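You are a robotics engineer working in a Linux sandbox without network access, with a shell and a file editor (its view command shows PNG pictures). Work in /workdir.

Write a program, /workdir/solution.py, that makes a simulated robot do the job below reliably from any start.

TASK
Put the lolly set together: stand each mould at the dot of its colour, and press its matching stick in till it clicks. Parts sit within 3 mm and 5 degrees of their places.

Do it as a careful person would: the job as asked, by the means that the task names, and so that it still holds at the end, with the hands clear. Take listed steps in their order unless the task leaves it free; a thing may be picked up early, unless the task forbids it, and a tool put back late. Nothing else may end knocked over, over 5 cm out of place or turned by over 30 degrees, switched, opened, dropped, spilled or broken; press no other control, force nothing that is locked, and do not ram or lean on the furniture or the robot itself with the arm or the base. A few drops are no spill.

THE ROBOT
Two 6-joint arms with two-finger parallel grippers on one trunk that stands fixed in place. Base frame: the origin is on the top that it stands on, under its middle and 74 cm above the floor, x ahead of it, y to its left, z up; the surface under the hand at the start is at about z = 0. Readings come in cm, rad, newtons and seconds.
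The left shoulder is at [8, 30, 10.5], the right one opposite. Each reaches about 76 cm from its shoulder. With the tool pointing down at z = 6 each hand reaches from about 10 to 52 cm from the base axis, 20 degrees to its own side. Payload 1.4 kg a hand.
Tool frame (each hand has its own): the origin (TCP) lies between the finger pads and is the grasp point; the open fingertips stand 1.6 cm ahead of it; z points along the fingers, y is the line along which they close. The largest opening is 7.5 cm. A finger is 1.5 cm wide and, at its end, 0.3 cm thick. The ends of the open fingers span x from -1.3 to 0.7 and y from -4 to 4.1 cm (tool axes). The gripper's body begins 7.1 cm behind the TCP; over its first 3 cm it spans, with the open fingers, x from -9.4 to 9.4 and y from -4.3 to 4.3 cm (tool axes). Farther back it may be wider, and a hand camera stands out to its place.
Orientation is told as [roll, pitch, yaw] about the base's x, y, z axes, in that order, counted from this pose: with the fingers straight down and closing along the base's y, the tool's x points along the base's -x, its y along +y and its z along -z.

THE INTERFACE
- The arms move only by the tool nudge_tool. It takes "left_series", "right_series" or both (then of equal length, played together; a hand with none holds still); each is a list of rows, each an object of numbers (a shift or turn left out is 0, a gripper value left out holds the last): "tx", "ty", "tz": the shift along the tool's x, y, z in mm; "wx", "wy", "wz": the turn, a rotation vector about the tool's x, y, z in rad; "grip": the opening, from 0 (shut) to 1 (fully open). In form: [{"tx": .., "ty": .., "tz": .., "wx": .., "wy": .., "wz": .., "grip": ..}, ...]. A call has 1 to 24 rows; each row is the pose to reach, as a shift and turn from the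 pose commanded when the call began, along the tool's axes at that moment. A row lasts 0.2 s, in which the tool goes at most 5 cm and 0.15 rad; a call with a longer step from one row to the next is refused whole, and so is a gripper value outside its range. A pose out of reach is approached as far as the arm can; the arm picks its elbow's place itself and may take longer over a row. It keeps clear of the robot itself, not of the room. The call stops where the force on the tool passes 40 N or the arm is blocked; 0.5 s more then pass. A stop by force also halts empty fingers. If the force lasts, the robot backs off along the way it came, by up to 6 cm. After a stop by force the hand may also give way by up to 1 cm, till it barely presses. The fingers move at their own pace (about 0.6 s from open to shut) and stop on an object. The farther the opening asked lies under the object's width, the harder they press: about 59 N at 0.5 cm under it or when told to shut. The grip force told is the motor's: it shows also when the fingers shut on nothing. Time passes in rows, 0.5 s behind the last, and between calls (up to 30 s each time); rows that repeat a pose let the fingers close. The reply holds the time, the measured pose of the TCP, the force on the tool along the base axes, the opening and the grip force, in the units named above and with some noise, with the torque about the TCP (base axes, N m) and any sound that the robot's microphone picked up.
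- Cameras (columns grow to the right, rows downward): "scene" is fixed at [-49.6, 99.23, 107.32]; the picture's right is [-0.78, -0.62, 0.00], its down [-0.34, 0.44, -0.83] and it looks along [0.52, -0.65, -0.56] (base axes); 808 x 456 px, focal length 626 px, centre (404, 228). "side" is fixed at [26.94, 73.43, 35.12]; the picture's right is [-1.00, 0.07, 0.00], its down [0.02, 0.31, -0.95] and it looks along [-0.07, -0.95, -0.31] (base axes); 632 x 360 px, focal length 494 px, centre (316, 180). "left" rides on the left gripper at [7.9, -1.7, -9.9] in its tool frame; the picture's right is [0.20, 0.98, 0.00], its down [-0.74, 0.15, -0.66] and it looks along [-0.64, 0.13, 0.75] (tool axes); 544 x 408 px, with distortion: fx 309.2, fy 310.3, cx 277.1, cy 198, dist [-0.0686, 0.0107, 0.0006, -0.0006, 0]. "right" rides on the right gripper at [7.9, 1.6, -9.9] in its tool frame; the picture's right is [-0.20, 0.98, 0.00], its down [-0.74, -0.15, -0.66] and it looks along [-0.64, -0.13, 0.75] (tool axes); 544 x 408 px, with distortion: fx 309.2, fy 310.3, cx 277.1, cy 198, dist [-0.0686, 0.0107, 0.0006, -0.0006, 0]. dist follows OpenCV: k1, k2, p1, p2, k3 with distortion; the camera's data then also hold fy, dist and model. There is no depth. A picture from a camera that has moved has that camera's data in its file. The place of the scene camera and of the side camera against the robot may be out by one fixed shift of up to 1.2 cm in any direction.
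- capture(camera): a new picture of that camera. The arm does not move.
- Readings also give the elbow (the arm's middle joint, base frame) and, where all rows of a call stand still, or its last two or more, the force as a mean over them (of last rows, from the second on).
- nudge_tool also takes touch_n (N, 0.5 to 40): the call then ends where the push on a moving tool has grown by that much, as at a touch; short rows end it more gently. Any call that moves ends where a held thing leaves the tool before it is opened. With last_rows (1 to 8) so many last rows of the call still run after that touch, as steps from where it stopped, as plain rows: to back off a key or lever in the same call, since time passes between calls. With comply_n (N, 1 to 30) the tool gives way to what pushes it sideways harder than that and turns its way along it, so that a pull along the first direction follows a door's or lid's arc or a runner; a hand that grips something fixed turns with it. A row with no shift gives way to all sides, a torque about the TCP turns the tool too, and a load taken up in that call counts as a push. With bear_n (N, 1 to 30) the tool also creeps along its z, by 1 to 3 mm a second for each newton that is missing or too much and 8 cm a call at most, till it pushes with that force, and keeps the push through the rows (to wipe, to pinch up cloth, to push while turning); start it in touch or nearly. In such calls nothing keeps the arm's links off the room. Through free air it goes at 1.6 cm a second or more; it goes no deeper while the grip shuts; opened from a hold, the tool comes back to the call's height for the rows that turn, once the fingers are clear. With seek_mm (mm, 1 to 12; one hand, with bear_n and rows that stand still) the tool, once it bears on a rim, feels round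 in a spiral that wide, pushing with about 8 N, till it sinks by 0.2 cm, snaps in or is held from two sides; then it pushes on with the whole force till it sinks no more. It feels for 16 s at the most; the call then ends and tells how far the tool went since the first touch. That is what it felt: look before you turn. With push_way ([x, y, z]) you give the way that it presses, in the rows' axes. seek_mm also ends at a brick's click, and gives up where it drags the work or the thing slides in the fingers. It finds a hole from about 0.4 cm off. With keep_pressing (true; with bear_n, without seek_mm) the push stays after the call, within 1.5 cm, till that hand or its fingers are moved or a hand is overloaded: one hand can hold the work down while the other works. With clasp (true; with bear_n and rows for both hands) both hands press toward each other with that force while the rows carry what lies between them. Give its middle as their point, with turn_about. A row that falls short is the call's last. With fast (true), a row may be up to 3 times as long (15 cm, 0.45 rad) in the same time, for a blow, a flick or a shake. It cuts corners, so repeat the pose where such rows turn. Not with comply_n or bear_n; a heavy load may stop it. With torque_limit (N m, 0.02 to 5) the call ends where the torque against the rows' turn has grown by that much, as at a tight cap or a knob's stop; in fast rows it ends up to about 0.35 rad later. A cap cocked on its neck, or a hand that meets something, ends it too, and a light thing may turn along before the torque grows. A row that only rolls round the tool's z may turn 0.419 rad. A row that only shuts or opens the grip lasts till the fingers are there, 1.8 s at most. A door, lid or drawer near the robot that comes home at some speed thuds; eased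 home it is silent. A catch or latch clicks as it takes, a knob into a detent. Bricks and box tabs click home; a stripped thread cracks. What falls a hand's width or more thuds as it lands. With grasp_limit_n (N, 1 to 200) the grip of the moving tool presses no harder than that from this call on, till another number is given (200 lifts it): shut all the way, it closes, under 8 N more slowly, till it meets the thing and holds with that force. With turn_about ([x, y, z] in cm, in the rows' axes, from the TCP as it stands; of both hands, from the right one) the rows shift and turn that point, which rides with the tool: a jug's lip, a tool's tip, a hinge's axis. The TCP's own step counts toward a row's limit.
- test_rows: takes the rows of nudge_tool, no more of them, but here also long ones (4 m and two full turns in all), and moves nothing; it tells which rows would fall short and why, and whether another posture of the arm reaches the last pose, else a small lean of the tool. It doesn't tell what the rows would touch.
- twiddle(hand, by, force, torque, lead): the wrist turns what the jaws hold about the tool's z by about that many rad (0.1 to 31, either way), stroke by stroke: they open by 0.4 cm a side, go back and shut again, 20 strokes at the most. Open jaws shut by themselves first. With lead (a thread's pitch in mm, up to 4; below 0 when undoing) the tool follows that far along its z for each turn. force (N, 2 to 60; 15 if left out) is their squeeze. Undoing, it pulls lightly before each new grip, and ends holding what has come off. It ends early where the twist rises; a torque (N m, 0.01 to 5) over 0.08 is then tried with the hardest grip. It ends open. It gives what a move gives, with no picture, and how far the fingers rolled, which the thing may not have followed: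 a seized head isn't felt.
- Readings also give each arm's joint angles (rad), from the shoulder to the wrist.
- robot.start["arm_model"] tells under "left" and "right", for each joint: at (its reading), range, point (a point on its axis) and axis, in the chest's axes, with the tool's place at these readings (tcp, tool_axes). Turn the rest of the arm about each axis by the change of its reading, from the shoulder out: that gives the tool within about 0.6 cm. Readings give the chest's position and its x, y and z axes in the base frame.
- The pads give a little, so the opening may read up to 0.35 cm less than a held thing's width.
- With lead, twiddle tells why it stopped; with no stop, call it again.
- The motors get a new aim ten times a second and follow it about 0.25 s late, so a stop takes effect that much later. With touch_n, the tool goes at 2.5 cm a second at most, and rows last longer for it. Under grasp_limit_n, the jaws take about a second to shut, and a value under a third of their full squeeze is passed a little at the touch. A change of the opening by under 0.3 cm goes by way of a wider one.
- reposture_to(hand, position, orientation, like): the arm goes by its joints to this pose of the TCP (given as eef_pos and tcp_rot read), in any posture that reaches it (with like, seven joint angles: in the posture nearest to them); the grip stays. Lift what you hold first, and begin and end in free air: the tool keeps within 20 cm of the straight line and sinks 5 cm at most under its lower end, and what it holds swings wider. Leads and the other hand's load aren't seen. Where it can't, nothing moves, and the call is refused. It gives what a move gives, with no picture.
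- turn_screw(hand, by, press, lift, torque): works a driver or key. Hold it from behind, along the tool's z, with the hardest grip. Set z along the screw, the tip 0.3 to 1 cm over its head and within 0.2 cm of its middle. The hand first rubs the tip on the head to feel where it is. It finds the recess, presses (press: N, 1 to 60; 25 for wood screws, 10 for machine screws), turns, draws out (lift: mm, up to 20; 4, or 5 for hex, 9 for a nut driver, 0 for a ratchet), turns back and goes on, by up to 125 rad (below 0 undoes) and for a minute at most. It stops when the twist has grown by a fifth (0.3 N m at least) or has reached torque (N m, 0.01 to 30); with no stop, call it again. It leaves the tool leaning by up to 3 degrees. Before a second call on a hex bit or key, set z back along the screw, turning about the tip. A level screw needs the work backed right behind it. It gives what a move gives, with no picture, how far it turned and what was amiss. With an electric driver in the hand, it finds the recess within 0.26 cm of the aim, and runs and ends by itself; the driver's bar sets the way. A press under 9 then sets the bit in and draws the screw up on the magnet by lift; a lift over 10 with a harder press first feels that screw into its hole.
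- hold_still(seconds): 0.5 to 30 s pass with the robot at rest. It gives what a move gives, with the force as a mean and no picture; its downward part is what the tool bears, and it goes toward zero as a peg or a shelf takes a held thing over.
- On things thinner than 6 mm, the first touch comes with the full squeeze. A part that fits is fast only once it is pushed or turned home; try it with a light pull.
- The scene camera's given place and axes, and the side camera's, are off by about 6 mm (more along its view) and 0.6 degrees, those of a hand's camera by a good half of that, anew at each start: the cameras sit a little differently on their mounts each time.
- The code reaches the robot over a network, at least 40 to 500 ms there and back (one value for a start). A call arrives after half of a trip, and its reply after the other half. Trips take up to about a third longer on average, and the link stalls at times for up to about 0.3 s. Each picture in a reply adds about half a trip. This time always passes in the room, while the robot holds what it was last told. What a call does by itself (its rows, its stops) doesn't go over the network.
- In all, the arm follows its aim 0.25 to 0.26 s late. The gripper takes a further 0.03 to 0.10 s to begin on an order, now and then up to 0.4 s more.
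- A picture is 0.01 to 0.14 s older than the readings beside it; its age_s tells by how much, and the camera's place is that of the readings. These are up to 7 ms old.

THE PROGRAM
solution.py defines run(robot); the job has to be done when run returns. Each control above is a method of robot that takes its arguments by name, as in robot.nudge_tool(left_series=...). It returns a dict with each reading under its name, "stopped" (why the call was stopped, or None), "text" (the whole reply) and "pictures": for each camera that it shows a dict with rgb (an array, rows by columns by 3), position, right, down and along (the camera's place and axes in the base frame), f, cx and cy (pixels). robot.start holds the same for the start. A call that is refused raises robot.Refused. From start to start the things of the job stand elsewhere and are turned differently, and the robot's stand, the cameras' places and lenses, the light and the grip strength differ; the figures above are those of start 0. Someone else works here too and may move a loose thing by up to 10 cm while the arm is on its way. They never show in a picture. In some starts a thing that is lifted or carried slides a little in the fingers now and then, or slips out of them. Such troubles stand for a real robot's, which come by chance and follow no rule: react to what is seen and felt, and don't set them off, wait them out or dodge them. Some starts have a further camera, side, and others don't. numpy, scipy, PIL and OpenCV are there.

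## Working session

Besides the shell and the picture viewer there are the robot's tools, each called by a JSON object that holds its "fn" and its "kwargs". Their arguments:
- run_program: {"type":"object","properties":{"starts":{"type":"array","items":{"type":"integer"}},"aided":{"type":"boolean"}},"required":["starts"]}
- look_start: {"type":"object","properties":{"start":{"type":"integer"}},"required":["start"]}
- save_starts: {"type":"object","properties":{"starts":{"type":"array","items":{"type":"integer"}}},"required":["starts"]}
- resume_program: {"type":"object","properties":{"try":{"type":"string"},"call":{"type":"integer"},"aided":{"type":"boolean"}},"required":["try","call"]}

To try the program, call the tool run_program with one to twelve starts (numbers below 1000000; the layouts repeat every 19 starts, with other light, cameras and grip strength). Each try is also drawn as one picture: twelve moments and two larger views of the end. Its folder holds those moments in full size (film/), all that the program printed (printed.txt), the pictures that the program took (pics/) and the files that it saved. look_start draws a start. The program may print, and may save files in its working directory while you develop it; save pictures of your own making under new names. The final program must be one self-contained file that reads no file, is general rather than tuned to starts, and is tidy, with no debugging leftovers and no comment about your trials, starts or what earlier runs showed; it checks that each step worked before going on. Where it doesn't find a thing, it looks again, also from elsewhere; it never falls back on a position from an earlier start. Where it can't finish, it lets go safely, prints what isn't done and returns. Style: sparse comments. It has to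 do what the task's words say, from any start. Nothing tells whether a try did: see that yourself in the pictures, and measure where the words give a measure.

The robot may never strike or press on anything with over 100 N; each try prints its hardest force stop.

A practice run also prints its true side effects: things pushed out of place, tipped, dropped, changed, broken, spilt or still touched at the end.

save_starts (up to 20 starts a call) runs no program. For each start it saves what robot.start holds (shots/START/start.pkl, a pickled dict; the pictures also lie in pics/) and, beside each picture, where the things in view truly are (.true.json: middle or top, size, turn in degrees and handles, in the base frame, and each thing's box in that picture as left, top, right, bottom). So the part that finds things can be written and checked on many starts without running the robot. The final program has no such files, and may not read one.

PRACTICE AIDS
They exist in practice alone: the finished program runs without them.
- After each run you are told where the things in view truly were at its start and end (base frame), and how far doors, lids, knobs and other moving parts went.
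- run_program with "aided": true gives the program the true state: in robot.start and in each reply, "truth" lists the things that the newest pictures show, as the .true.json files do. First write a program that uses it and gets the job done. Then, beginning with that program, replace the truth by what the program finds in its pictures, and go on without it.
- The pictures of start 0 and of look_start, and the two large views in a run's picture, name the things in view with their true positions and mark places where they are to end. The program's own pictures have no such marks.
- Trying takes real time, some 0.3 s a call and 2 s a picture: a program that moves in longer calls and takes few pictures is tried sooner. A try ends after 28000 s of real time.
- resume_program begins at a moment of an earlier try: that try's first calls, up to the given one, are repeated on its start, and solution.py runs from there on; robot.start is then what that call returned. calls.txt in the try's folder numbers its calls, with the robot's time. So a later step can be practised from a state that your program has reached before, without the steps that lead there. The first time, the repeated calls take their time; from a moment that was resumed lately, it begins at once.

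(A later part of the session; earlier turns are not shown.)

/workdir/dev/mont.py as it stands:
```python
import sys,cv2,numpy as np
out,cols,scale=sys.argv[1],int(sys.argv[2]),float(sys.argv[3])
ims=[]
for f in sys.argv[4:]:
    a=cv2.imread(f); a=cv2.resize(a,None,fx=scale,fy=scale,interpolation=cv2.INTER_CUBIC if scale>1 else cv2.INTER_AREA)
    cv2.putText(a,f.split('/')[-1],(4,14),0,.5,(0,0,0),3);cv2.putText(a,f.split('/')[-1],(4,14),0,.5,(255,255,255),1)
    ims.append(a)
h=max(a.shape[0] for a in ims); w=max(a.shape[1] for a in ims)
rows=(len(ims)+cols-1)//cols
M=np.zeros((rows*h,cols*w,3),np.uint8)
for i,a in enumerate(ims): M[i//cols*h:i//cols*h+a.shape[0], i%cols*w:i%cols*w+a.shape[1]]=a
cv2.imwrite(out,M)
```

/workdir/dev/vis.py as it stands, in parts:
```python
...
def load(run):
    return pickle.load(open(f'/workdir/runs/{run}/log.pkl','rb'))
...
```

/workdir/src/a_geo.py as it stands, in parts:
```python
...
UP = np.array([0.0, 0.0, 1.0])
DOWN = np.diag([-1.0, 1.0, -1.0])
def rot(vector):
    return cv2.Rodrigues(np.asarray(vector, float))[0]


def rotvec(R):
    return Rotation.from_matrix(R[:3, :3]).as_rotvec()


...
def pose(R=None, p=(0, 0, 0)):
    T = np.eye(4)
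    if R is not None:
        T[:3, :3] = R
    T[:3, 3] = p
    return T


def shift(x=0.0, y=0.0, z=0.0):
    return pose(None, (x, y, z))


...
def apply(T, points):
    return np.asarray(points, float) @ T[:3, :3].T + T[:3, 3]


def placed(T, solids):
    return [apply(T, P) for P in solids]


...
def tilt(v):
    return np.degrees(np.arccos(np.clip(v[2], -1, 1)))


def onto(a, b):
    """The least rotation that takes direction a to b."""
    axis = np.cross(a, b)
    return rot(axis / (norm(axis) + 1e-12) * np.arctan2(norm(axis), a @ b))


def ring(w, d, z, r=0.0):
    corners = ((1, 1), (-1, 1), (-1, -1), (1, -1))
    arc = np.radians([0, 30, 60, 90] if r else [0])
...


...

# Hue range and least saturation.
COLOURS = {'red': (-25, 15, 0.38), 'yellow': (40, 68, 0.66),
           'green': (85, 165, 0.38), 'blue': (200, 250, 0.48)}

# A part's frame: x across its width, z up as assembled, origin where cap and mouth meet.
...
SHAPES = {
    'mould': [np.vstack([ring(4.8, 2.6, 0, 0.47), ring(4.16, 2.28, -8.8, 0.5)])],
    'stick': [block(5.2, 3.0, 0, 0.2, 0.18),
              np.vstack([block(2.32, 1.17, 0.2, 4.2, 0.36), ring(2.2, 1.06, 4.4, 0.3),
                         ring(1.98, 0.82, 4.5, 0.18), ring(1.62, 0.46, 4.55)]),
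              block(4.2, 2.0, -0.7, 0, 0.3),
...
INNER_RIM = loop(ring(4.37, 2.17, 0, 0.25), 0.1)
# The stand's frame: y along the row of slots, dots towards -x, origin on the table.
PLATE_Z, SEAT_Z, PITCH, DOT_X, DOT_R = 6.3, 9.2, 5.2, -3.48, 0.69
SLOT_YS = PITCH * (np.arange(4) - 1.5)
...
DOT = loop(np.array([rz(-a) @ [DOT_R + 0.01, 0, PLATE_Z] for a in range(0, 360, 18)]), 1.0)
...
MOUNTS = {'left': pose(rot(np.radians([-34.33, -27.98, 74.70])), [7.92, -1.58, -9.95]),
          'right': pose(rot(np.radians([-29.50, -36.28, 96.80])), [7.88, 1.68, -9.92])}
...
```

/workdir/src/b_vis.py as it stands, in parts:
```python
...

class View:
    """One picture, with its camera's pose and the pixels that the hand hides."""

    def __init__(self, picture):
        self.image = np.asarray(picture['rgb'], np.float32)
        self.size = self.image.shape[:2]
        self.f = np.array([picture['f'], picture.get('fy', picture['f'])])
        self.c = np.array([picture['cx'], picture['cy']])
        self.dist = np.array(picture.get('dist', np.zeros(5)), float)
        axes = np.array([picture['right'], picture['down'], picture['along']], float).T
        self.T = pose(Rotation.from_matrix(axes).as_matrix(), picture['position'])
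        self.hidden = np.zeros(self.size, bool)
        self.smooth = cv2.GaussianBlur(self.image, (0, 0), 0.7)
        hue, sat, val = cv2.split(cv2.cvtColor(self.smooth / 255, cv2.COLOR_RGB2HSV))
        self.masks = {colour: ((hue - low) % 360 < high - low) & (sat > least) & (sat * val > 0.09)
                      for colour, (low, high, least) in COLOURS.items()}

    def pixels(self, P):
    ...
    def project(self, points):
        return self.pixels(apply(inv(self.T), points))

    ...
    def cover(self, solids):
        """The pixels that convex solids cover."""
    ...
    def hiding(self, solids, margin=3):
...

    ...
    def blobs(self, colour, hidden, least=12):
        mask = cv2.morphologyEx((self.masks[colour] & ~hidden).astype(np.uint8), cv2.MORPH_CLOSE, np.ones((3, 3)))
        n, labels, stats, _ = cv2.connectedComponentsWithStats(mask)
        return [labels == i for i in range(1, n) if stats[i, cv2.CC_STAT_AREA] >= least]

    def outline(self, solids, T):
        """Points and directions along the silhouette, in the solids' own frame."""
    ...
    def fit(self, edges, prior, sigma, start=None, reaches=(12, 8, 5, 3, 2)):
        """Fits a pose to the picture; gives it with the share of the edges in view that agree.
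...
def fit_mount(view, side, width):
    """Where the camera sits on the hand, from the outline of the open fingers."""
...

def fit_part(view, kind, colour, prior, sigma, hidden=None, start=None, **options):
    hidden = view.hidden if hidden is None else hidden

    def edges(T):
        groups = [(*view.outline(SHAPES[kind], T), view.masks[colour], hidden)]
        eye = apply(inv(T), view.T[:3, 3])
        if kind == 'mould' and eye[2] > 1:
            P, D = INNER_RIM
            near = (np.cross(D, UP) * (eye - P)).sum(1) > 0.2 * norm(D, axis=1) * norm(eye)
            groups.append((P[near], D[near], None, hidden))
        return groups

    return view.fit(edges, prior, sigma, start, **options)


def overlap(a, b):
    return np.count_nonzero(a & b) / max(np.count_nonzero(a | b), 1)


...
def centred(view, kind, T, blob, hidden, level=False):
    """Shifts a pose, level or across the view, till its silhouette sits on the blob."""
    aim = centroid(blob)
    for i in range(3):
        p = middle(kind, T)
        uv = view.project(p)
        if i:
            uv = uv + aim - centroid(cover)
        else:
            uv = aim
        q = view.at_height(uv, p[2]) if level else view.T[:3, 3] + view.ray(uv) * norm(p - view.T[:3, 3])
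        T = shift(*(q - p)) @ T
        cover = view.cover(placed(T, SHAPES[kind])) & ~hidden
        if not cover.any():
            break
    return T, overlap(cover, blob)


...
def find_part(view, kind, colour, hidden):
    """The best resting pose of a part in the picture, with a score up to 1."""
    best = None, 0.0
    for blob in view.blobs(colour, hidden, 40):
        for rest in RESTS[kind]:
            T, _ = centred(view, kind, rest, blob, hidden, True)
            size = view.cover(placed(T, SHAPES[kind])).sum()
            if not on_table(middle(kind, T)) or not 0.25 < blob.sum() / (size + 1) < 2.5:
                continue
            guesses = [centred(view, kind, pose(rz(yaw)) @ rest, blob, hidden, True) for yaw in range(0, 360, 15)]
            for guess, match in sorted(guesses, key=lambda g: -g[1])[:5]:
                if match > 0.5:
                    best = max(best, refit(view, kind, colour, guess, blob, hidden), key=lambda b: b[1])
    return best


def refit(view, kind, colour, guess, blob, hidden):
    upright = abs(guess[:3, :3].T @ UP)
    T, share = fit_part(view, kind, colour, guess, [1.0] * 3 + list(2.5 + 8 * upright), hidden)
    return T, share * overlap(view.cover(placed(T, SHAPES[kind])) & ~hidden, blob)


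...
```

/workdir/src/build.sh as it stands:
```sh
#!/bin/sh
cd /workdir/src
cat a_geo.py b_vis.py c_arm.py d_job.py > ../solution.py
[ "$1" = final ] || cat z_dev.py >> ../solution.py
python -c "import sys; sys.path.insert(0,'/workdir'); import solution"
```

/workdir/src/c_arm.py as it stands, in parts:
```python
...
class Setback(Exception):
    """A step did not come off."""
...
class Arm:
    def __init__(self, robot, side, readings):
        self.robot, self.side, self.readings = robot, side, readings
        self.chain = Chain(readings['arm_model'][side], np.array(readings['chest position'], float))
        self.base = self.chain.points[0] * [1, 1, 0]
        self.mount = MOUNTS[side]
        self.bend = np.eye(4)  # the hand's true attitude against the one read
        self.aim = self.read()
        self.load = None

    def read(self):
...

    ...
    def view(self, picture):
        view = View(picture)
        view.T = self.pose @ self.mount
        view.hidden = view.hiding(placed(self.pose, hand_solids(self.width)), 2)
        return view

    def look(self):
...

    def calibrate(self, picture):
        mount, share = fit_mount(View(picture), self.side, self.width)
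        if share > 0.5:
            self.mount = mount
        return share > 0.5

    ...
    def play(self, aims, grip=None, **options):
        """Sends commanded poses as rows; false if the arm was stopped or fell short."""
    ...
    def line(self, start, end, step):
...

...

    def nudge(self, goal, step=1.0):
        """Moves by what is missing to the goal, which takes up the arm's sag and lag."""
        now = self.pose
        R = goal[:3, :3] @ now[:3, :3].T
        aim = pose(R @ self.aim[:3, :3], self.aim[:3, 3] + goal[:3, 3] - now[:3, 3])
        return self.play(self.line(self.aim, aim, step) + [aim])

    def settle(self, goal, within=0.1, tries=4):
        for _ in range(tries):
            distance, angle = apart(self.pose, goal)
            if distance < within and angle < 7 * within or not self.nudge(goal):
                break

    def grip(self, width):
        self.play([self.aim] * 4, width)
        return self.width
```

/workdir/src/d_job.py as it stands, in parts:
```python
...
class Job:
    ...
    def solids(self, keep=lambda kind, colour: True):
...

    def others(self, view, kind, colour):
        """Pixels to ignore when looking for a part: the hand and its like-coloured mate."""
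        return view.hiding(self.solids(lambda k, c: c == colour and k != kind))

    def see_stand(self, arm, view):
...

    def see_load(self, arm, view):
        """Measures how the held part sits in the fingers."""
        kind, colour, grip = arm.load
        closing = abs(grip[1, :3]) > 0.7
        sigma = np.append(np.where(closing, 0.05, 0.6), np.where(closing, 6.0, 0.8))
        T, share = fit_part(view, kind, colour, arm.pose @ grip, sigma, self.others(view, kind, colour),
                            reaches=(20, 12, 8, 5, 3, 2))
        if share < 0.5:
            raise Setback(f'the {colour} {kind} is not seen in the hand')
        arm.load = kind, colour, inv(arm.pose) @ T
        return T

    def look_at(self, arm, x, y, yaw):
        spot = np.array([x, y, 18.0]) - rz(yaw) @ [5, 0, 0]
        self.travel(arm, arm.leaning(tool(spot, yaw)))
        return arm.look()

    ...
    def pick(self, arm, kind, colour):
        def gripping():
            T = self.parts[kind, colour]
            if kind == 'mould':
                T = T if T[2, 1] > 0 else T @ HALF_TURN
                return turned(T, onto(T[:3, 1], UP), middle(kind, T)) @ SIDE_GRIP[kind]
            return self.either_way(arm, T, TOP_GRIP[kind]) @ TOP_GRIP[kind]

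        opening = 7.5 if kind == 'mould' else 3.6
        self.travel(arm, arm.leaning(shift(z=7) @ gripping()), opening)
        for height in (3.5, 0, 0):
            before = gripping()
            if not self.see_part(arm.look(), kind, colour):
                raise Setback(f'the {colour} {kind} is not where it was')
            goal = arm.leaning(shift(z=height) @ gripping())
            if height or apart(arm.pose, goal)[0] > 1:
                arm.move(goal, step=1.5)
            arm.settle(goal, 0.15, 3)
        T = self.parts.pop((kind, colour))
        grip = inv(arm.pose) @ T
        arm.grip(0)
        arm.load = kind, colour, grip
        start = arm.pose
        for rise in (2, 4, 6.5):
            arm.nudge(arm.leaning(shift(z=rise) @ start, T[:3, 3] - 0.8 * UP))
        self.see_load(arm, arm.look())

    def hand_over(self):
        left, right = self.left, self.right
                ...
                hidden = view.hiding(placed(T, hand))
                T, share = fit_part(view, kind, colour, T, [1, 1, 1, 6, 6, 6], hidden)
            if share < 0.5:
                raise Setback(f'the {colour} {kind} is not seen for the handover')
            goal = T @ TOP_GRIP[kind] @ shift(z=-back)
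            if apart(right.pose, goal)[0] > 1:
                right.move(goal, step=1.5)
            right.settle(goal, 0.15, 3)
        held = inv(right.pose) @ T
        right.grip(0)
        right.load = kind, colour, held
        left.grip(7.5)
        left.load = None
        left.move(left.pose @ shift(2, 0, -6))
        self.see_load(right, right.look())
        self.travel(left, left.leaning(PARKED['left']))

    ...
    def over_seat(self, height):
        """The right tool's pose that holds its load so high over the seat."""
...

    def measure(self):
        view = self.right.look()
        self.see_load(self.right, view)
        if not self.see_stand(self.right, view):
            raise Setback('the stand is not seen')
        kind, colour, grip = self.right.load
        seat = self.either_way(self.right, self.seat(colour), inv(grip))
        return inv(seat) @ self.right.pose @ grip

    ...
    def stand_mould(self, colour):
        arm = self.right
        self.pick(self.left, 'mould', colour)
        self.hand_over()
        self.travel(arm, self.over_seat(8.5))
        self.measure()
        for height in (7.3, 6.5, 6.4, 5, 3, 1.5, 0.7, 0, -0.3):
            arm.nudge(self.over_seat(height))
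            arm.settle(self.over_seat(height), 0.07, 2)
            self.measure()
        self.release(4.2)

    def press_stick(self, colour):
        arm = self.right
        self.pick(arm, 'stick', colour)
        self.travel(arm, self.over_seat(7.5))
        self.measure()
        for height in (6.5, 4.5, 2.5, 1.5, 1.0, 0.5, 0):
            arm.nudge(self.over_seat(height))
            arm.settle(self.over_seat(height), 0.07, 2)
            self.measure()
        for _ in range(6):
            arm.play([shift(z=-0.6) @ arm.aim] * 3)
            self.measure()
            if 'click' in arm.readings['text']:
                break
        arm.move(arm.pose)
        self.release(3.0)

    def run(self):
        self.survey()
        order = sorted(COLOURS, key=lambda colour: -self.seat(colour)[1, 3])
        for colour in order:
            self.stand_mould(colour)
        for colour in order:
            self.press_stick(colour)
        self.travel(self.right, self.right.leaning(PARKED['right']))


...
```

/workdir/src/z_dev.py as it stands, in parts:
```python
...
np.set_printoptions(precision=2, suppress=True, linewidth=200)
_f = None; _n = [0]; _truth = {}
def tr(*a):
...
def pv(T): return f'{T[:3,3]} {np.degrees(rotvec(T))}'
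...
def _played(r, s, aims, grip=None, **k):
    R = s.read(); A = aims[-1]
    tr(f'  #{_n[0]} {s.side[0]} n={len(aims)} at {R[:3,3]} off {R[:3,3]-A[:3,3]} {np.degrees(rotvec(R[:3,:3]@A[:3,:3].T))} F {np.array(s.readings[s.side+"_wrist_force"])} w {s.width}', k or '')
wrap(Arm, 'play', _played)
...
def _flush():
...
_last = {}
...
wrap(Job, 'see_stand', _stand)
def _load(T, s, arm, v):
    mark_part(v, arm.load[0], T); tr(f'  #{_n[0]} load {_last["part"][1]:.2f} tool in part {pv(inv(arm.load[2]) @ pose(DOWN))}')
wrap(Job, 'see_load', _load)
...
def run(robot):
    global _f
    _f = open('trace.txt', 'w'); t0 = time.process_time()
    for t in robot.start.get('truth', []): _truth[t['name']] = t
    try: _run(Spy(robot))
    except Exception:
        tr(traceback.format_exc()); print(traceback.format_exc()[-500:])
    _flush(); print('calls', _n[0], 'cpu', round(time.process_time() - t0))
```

```bash
cd /workdir; python - <<'E'
import cv2,numpy as np,pickle
np.set_printoptions(linewidth=220,suppress=True,precision=2)
for s in range(19):
    st=pickle.load(open(f'shots/{s}/start.pkl','rb')); out=f'{s:2d} '
    for cam in ('left','right'):
        a=cv2.GaussianBlur(np.asarray(st['pictures'][cam]['rgb'],np.float32)/255,(0,0),.7); h,sa,v=cv2.split(cv2.cvtColor(a,cv2.COLOR_RGB2HSV))
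        w=(h>10)&(h<45)&(sa>.35)&(v>.35); w=cv2.erode(w.astype(np.uint8),np.ones((7,7)))>0
        g=(sa<.3)&(v>.5); g=cv2.erode(g.astype(np.uint8),np.ones((7,7)))>0
        out+=f'| {cam[0]} h {np.percentile(h[w],[1,50,99]).round(0)} s {np.percentile(sa[w],[1,50,99])} v {np.median(v[w]):.2f} white h {np.median(h[g]):.0f} s {np.median(sa[g]):.2f} '
    print(out)
E
python dev/mont.py v/a.png 5 0.6 shots/{0,1,2,3,5,6,7,8,9,10,11,12,13,14,15,16,17,18}/pics/000_left.png
```

```text
 0 | l h [26. 33. 35.] s [0.49 0.53 0.66] v 0.84 white h 36 s 0.09 | r h [30. 33. 35.] s [0.49 0.55 0.66] v 0.74 white h 35 s 0.22 
 1 | l h [26. 32. 33.] s [0.55 0.59 0.67] v 0.79 white h 33 s 0.16 | r h [31. 34. 36.] s [0.5  0.55 0.6 ] v 0.66 white h 39 s 0.19 
 2 | l h [28. 33. 35.] s [0.5  0.54 0.63] v 0.66 white h 45 s 0.06 | r h [28. 30. 32.] s [0.52 0.58 0.63] v 0.60 white h 31 s 0.25 
 3 | l h [26. 31. 33.] s [0.5  0.54 0.62] v 0.71 white h 27 s 0.09 | r h [30. 33. 35.] s [0.44 0.5  0.55] v 0.64 white h 35 s 0.13 
 4 | l h [27. 32. 34.] s [0.56 0.6  0.68] v 0.70 white h 38 s 0.15 | r h [29. 32. 34.] s [0.53 0.58 0.65] v 0.70 white h 35 s 0.24 
 5 | l h [25. 31. 33.] s [0.55 0.58 0.68] v 0.74 white h 31 s 0.16 | r h [28. 30. 32.] s [0.53 0.59 0.69] v 0.71 white h 30 s 0.25 
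 6 | l h [26. 31. 32.] s [0.56 0.59 0.68] v 0.79 white h 33 s 0.15 | r h [26. 28. 30.] s [0.58 0.64 0.7 ] v 0.64 white h 25 s 0.22 
 7 | l h [26. 32. 34.] s [0.52 0.56 0.64] v 0.77 white h 36 s 0.11 | r h [29. 32. 34.] s [0.52 0.58 0.66] v 0.71 white h 35 s 0.25 
 8 | l h [25. 29. 31.] s [0.57 0.61 0.69] v 0.70 white h 28 s 0.18 | r h [31. 33. 35.] s [0.47 0.53 0.58] v 0.63 white h 39 s 0.17 
 9 | l h [25. 31. 32.] s [0.53 0.57 0.66] v 0.73 white h 30 s 0.12 | r h [28. 31. 33.] s [0.5  0.56 0.61] v 0.64 white h 31 s 0.20 
10 | l h [26. 32. 34.] s [0.54 0.58 0.67] v 0.74 white h 35 s 0.15 | r h [29. 31. 33.] s [0.53 0.58 0.63] v 0.70 white h 32 s 0.23 
11 | l h [25. 32. 33.] s [0.52 0.56 0.65] v 0.74 white h 29 s 0.09 | r h [30. 33. 35.] s [0.51 0.57 0.66] v 0.64 white h 37 s 0.22 
12 | l h [26. 31. 33.] s [0.56 0.6  0.68] v 0.72 white h 33 s 0.16 | r h [31. 34. 36.] s [0.48 0.54 0.59] v 0.72 white h 40 s 0.18 
13 | l h [26. 33. 34.] s [0.51 0.55 0.63] v 0.78 white h 38 s 0.09 | r h [28. 30. 32.] s [0.53 0.58 0.63] v 0.60 white h 30 s 0.23 
14 | l h [26. 33. 35.] s [0.52 0.56 0.66] v 0.75 white h 37 s 0.12 | r h [28. 31. 35.] s [0.52 0.59 0.66] v 0.89 white h 33 s 0.27 
15 | l h [30. 37. 39.] s [0.47 0.51 0.6 ] v 0.63 white h 131 s 0.05 | r h [29. 31. 34.] s [0.51 0.57 0.65] v 0.65 white h 32 s 0.21 
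16 | l h [26. 32. 34.] s [0.52 0.56 0.68] v 0.82 white h 36 s 0.14 | r h [27. 30. 32.] s [0.52 0.58 0.68] v 0.73 white h 30 s 0.25 
17 | l h [27. 33. 35.] s [0.54 0.57 0.67] v 0.72 white h 38 s 0.14 | r h [30. 33. 35.] s [0.48 0.55 0.65] v 0.65 white h 36 s 0.18 
18 | l h [26. 33. 35.] s [0.47 0.52 0.62] v 0.77 white h 39 s 0.06 | r h [30. 32. 34.] s [0.47 0.52 0.62] v 0.68 white h 35 s 0.14 
```

View /workdir/v/a.png

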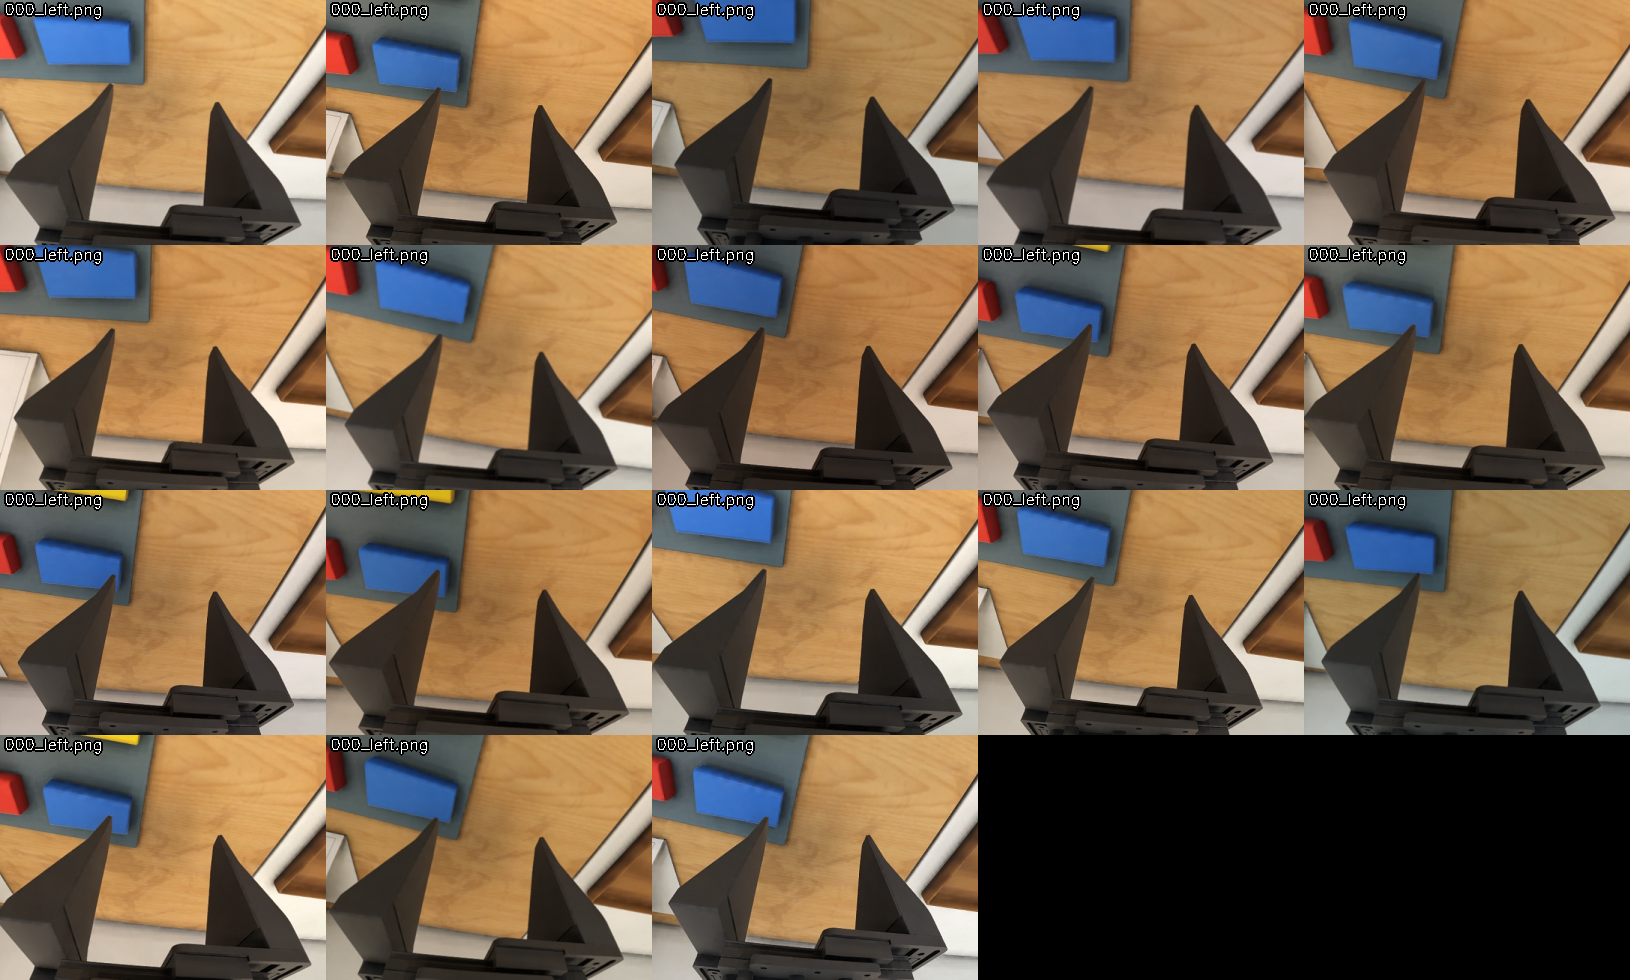

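```bash
cd /workdir/src; cat > ed.py <<'E'
def sub(f, *pairs):
    s=open(f).read()
    for a,b in zip(pairs[::2],pairs[1::2]):
        assert s.count(a)==1, (s.count(a), a)
        s=s.replace(a,b)
    open(f,'w').write(s)
def between(f, start, end, new):
    s=open(f).read(); i=s.index(start); j=s.index(end,i+1) if end else len(s)
    open(f,'w').write(s[:i]+new+s[j:])
E
python - <<'E'
from ed import *
sub('a_geo.py','''# Hue range and least saturation.
COLOURS = {'red': (-25, 15, 0.38), 'yellow': (40, 68, 0.66),
           'green': (85, 165, 0.38), 'blue': (200, 250, 0.48)}
''','''# Hue ranges with their least saturation, in pictures balanced on the table's wood.
COLOURS = {'red': [(-25, 17, 0.32)], 'yellow': [(38.5, 68, 0.38), (33, 40, 0.88)],
           'green': [(80, 168, 0.34)], 'blue': [(202, 250, 0.42)]}
WOOD = np.array([1.0, 0.734, 0.43])
''','6.3, 9.2, 5.2','6.3, 9.6, 5.2')
sub('b_vis.py','''class View:''','''def colour_balance(picture):
    rgb = np.asarray(picture['rgb'], np.float32) / 255
    hue, sat, val = cv2.split(cv2.cvtColor(rgb, cv2.COLOR_RGB2HSV))
    wood = rgb[(hue > 20) & (hue < 43) & (sat > 0.42) & (sat < 0.72) & (val > 0.4)]
    if len(wood) < 2000:
        return np.ones(3)
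    gains = WOOD / np.median(wood / wood[:, :1], axis=0)
    return gains / gains.mean()


class View:''',
"def __init__(self, picture):\n        self.image = np.asarray(picture['rgb'], np.float32)","def __init__(self, picture, gains):\n        self.image = (np.asarray(picture['rgb']) * gains).astype(np.float32)",
'''        self.masks = {colour: ((hue - low) % 360 < high - low) & (sat > least) & (sat * val > 0.09)
                      for colour, (low, high, least) in COLOURS.items()}
''','''        self.masks = {colour: (sat * val > 0.07) & np.any([((hue - low) % 360 < high - low) & (sat > least)
                                                           for low, high, least in ranges], axis=0)
                      for colour, ranges in COLOURS.items()}
''',
'''        mask = cv2.morphologyEx((self.masks[colour] & ~hidden).astype(np.uint8), cv2.MORPH_CLOSE, np.ones((3, 3)))
''','''        mask = (self.masks[colour] & ~hidden).astype(np.uint8)
        for operation in (cv2.MORPH_OPEN, cv2.MORPH_CLOSE):
            mask = cv2.morphologyEx(mask, operation, np.ones((3, 3)))
''')
between('b_vis.py','def fit_part(','def overlap','''def fit_part(view, kind, colour, prior, sigma, hidden, floor=-9.0, **options):
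    """Fits a part's silhouette, and a mould's inner rim, leaving out what lies under the floor height."""

    def edges(T):
        P, D = view.outline(SHAPES[kind], T)
        k = apply(T, P)[:, 2] > floor
        groups = [(P[k], D[k], view.masks[colour], hidden)]
        eye = apply(inv(T), view.T[:3, 3])
        if kind == 'mould' and eye[2] > 1:
            P, D = INNER_RIM
            k = (np.cross(D, UP) * (eye - P)).sum(1) > 0.15 * norm(D, axis=1) * norm(eye)
            groups.append((P[k], D[k], None, hidden))
        return groups

    return view.fit(edges, prior, sigma, **options)


def in_holder(kind, T):
    return kind == 'stick' and tilt(T[:3, 2]) < 25


def silhouette(view, kind, T):
    return view.cover(placed(T, SHAPES[kind][:2 if in_holder(kind, T) else None]))


''')
sub('b_vis.py',"cover = view.cover(placed(T, SHAPES[kind])) & ~hidden\n","cover = silhouette(view, kind, T) & ~hidden\n",
"size = view.cover(placed(T, SHAPES[kind])).sum()","size = silhouette(view, kind, T).sum()",
'''    T, share = fit_part(view, kind, colour, guess, [1.0] * 3 + list(2.5 + 8 * upright), hidden)
    return T, share * overlap(view.cover(placed(T, SHAPES[kind])) & ~hidden, blob)''',
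'''    floor = guess[2, 3] - 0.7 if in_holder(kind, guess) else -9
    T, share = fit_part(view, kind, colour, guess, [1.0] * 3 + list(2.5 + 8 * upright), hidden, floor)
    return T, share * overlap(silhouette(view, kind, T) & ~hidden, blob)''')
sub('c_arm.py',"view = View(picture)\n","view = View(picture, self.gains)\n","fit_mount(View(picture), self.side","fit_mount(View(picture, self.gains), self.side",
"        self.mount = MOUNTS[side]\n","        self.mount = MOUNTS[side]\n        self.gains = colour_balance(readings['pictures'][side])\n")
between('c_arm.py','    def nudge(','    def settle','''    def nudge(self, goal, step=1.0):
        """Moves by what is missing to the goal, which takes up the arm's sag and lag."""
        now, target = self.read(), goal @ inv(self.bend)
        lead = np.clip(self.aim[:3, 3] - now[:3, 3], [-0.5, -0.5, -0.9], [0.5, 0.5, 0.9])
        twist = np.clip(rotvec(self.aim[:3, :3] @ now[:3, :3].T), -0.03, 0.03)
        aim = pose(rot(twist) @ target[:3, :3], target[:3, 3] + lead)
        return self.play(self.line(self.aim, aim, step) + [aim])

''')
between('c_arm.py','    def grip(',None,'''    def grip(self, width):
        self.play([self.aim] * 4, width)
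        return self.width

    def take(self, kind, colour, T):
        """Shuts the fingers on a part at T, which squares it between the pads."""
        grip = inv(self.pose) @ T
        across = max(grip[:3, :2].T, key=lambda axis: abs(axis[1]))
        grip = pose(onto(across, np.array([0, np.sign(across[1]), 0]))) @ grip
        grip[1, 3] = 0
        self.grip(0)
        self.load = kind, colour, grip


''')
between('d_job.py','    def see_load(','    def look_at','''    def see_load(self, arm, view, floor=-9.0, fresh=False):
        """Measures how the held part sits in the fingers; the last measure stays unless it has slid."""
        kind, colour, grip = arm.load
        closing = abs(grip[1, :3]) > 0.7
        loose = 3 if fresh else 1
        sigma = np.append(np.where(closing, 0.01 * loose, 0.6), np.where(closing, 6.0, 0.15 * loose))
        before, hidden = arm.pose @ grip, self.others(view, kind, colour)
        T, share = fit_part(view, kind, colour, before, sigma, hidden, floor, reaches=(20, 12, 8, 5, 3, 2))
        if share < 0.45:
            raise Setback(f'the {colour} {kind} is not seen in the hand')
        rim = ring(4.8, 2.6, 0)
        if fresh or norm(view.project(apply(T, rim)) - view.project(apply(before, rim)), axis=1).mean() > 2:
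            arm.load = kind, colour, inv(arm.pose) @ T
        return arm.pose @ arm.load[2]

''')
sub('d_job.py','''        return view.hiding(self.solids(lambda k, c: c == colour and k != kind))''',
'''        solids = self.solids(lambda k, c: c == colour and k != kind)
        if self.stand is not None:
            solids.append(apply(self.stand, DOT[0] + [DOT_X, self.slots[colour], 0]))
        return view.hiding(solids)''',
'''        grip = inv(arm.pose) @ T
        arm.grip(0)
        arm.load = kind, colour, grip
''','''        arm.take(kind, colour, T)
''','''        self.see_load(arm, arm.look())

    def hand''','''        self.see_load(arm, arm.look(), T[2, 3] if kind == 'stick' else -9, True)

    def hand''',
'''        held = inv(right.pose) @ T
        right.grip(0)
        right.load = kind, colour, held
''','''        right.take(kind, colour, T)
''',"self.see_load(right, right.look())","self.see_load(right, right.look(), fresh=True)",
'''        self.see_load(self.right, view)
        if not self.see_stand(self.right, view):
            raise Setback('the stand is not seen')
        kind, colour, grip = self.right.load
''','''        if not self.see_stand(self.right, view):
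            raise Setback('the stand is not seen')
        self.see_load(self.right, view, self.stand[2, 3] + PLATE_Z + 0.2)
        kind, colour, grip = self.right.load
''','''        for height in (7.3, 6.5, 6.4, 5, 3, 1.5, 0.7, 0, -0.3):
            arm.nudge(self.over_seat(height))
            arm.settle(self.over_seat(height), 0.07, 2)
''','''        for height in (7.3, 6.7, 6.2, 5.9, 4.5, 2.5, 1.2, 0.6, 0, -0.4):
            arm.nudge(self.over_seat(height))
''','''        for height in (6.5, 4.5, 2.5, 1.5, 1.0, 0.5, 0):
            arm.nudge(self.over_seat(height))
            arm.settle(self.over_seat(height), 0.07, 2)
''','''        for height in (6.5, 4.5, 2.5, 1.8, 1.3, 1.0, 0.8, 0.5, 0):
            arm.nudge(self.over_seat(height))
''','''        for _ in range(6):
            arm.play([shift(z=-0.6) @ arm.aim] * 3)''','''        for _ in range(8):
            arm.play([shift(z=-0.6) @ arm.aim] * 3)''',"        for colour in order:\n            self.stand_mould","        order = order[:2]\n        for colour in order:\n            self.stand_mould")
sub('z_dev.py',"def _load(T, s, arm, v):","def _load(T, s, arm, v, *a, **k):",
"tool in part {pv(inv(arm.load[2]) @ pose(DOWN))}')","tool in part {pv(inv(arm.load[2]) @ pose(DOWN))} raw {pv(inv(_last[\"part\"][0]) @ arm.pose @ pose(DOWN))}')",
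"    R = s.read(); A = aims[-1]\n","    R = s.read(); A = aims[-1]; _moves.append((s.side, A, R, s.readings[s.side + '_joint angles'], s.readings[s.side + '_wrist_force'], s.readings[s.side + '_torque'], len(aims), _n[0]))\n",
"_f = None;","_moves = []; _f = None;",
"    _flush(); print","    import pickle; pickle.dump((_moves, {k: v for k, v in robot.start.items() if k != 'pictures'}), open('moves.pkl', 'wb'))\n    _flush(); print")
E
./build.sh
```

```text
(no output)
```

{"fn": "run_program", "kwargs": {"starts": [4], "aided": true}}

```text
start 4: the program ran to its end; ended at 264 s after 244 calls; force stops 0; side effects: none; picture: runs/009_start4/film.png
truly, at the start (base frame, cm): lolly stand middle [34.3, -13.0, 3.2], turned -72.0 degrees; red lolly mould middle [37.2, 8.4, 2.0], turned -96.0 degrees; yellow lolly mould middle [28.6, 21.8, 2.0], turned -96.0 degrees; green lolly mould middle [27.2, 9.5, 2.0], turned -96.0 degrees; blue lolly mould middle [38.5, 20.8, 2.0], turned -96.0 degrees; red lolly stick middle [33.7, -47.4, 7.0], turned -81.0 degrees; yellow lolly stick middle [46.0, -45.6, 7.0], turned -81.0 degrees; green lolly stick middle [27.6, -48.4, 7.0], turned -81.0 degrees; blue lolly stick middle [39.9, -46.5, 7.0], turned -81.0 degrees; mould board middle [32.9, 15.1, 0.4], turned -96.0 degrees; stick board middle [36.8, -47.0, 3.4], turned -81.0 degrees; wooden tray middle [40.0, 62.2, 1.3], turned -90.0 degrees; folded green t-shirt middle [11.6, 60.8, 3.0], turned -89.0 degrees; folded green t-shirt middle [12.1, 61.3, 1.0], turned -91.0 degrees
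truly, at the end (base frame, cm): lolly stand middle [34.3, -13.0, 3.2], turned -72.0 degrees; red lolly mould middle [32.0, -5.5, 5.3], turned -72.0 degrees; yellow lolly mould middle [33.6, -10.4, 5.3], turned -72.0 degrees; green lolly mould middle [27.2, 9.5, 2.0], turned -96.0 degrees; blue lolly mould middle [38.5, 20.8, 2.0], turned -96.0 degrees; red lolly stick middle [32.0, -5.5, 9.2], turned -72.0 degrees; yellow lolly stick middle [33.6, -10.4, 9.1], turned -72.0 degrees; green lolly stick middle [27.6, -48.4, 7.0], turned -81.0 degrees; blue lolly stick middle [39.9, -46.5, 7.0], turned -81.0 degrees; mould board middle [32.9, 15.1, 0.4], turned -96.0 degrees; stick board middle [36.8, -47.0, 3.4], turned -81.0 degrees; folded green t-shirt middle [11.6, 60.8, 3.0], turned -89.0 degrees; lolly set leaflet middle [59.2, -13.7, 13.3], turned -86.0 degrees; folded green t-shirt middle [12.1, 61.3, 1.0], turned -91.0 degrees; wooden tray middle [40.0, 62.2, 1.3], turned -90.0 degrees
calls 244 cpu 19
```

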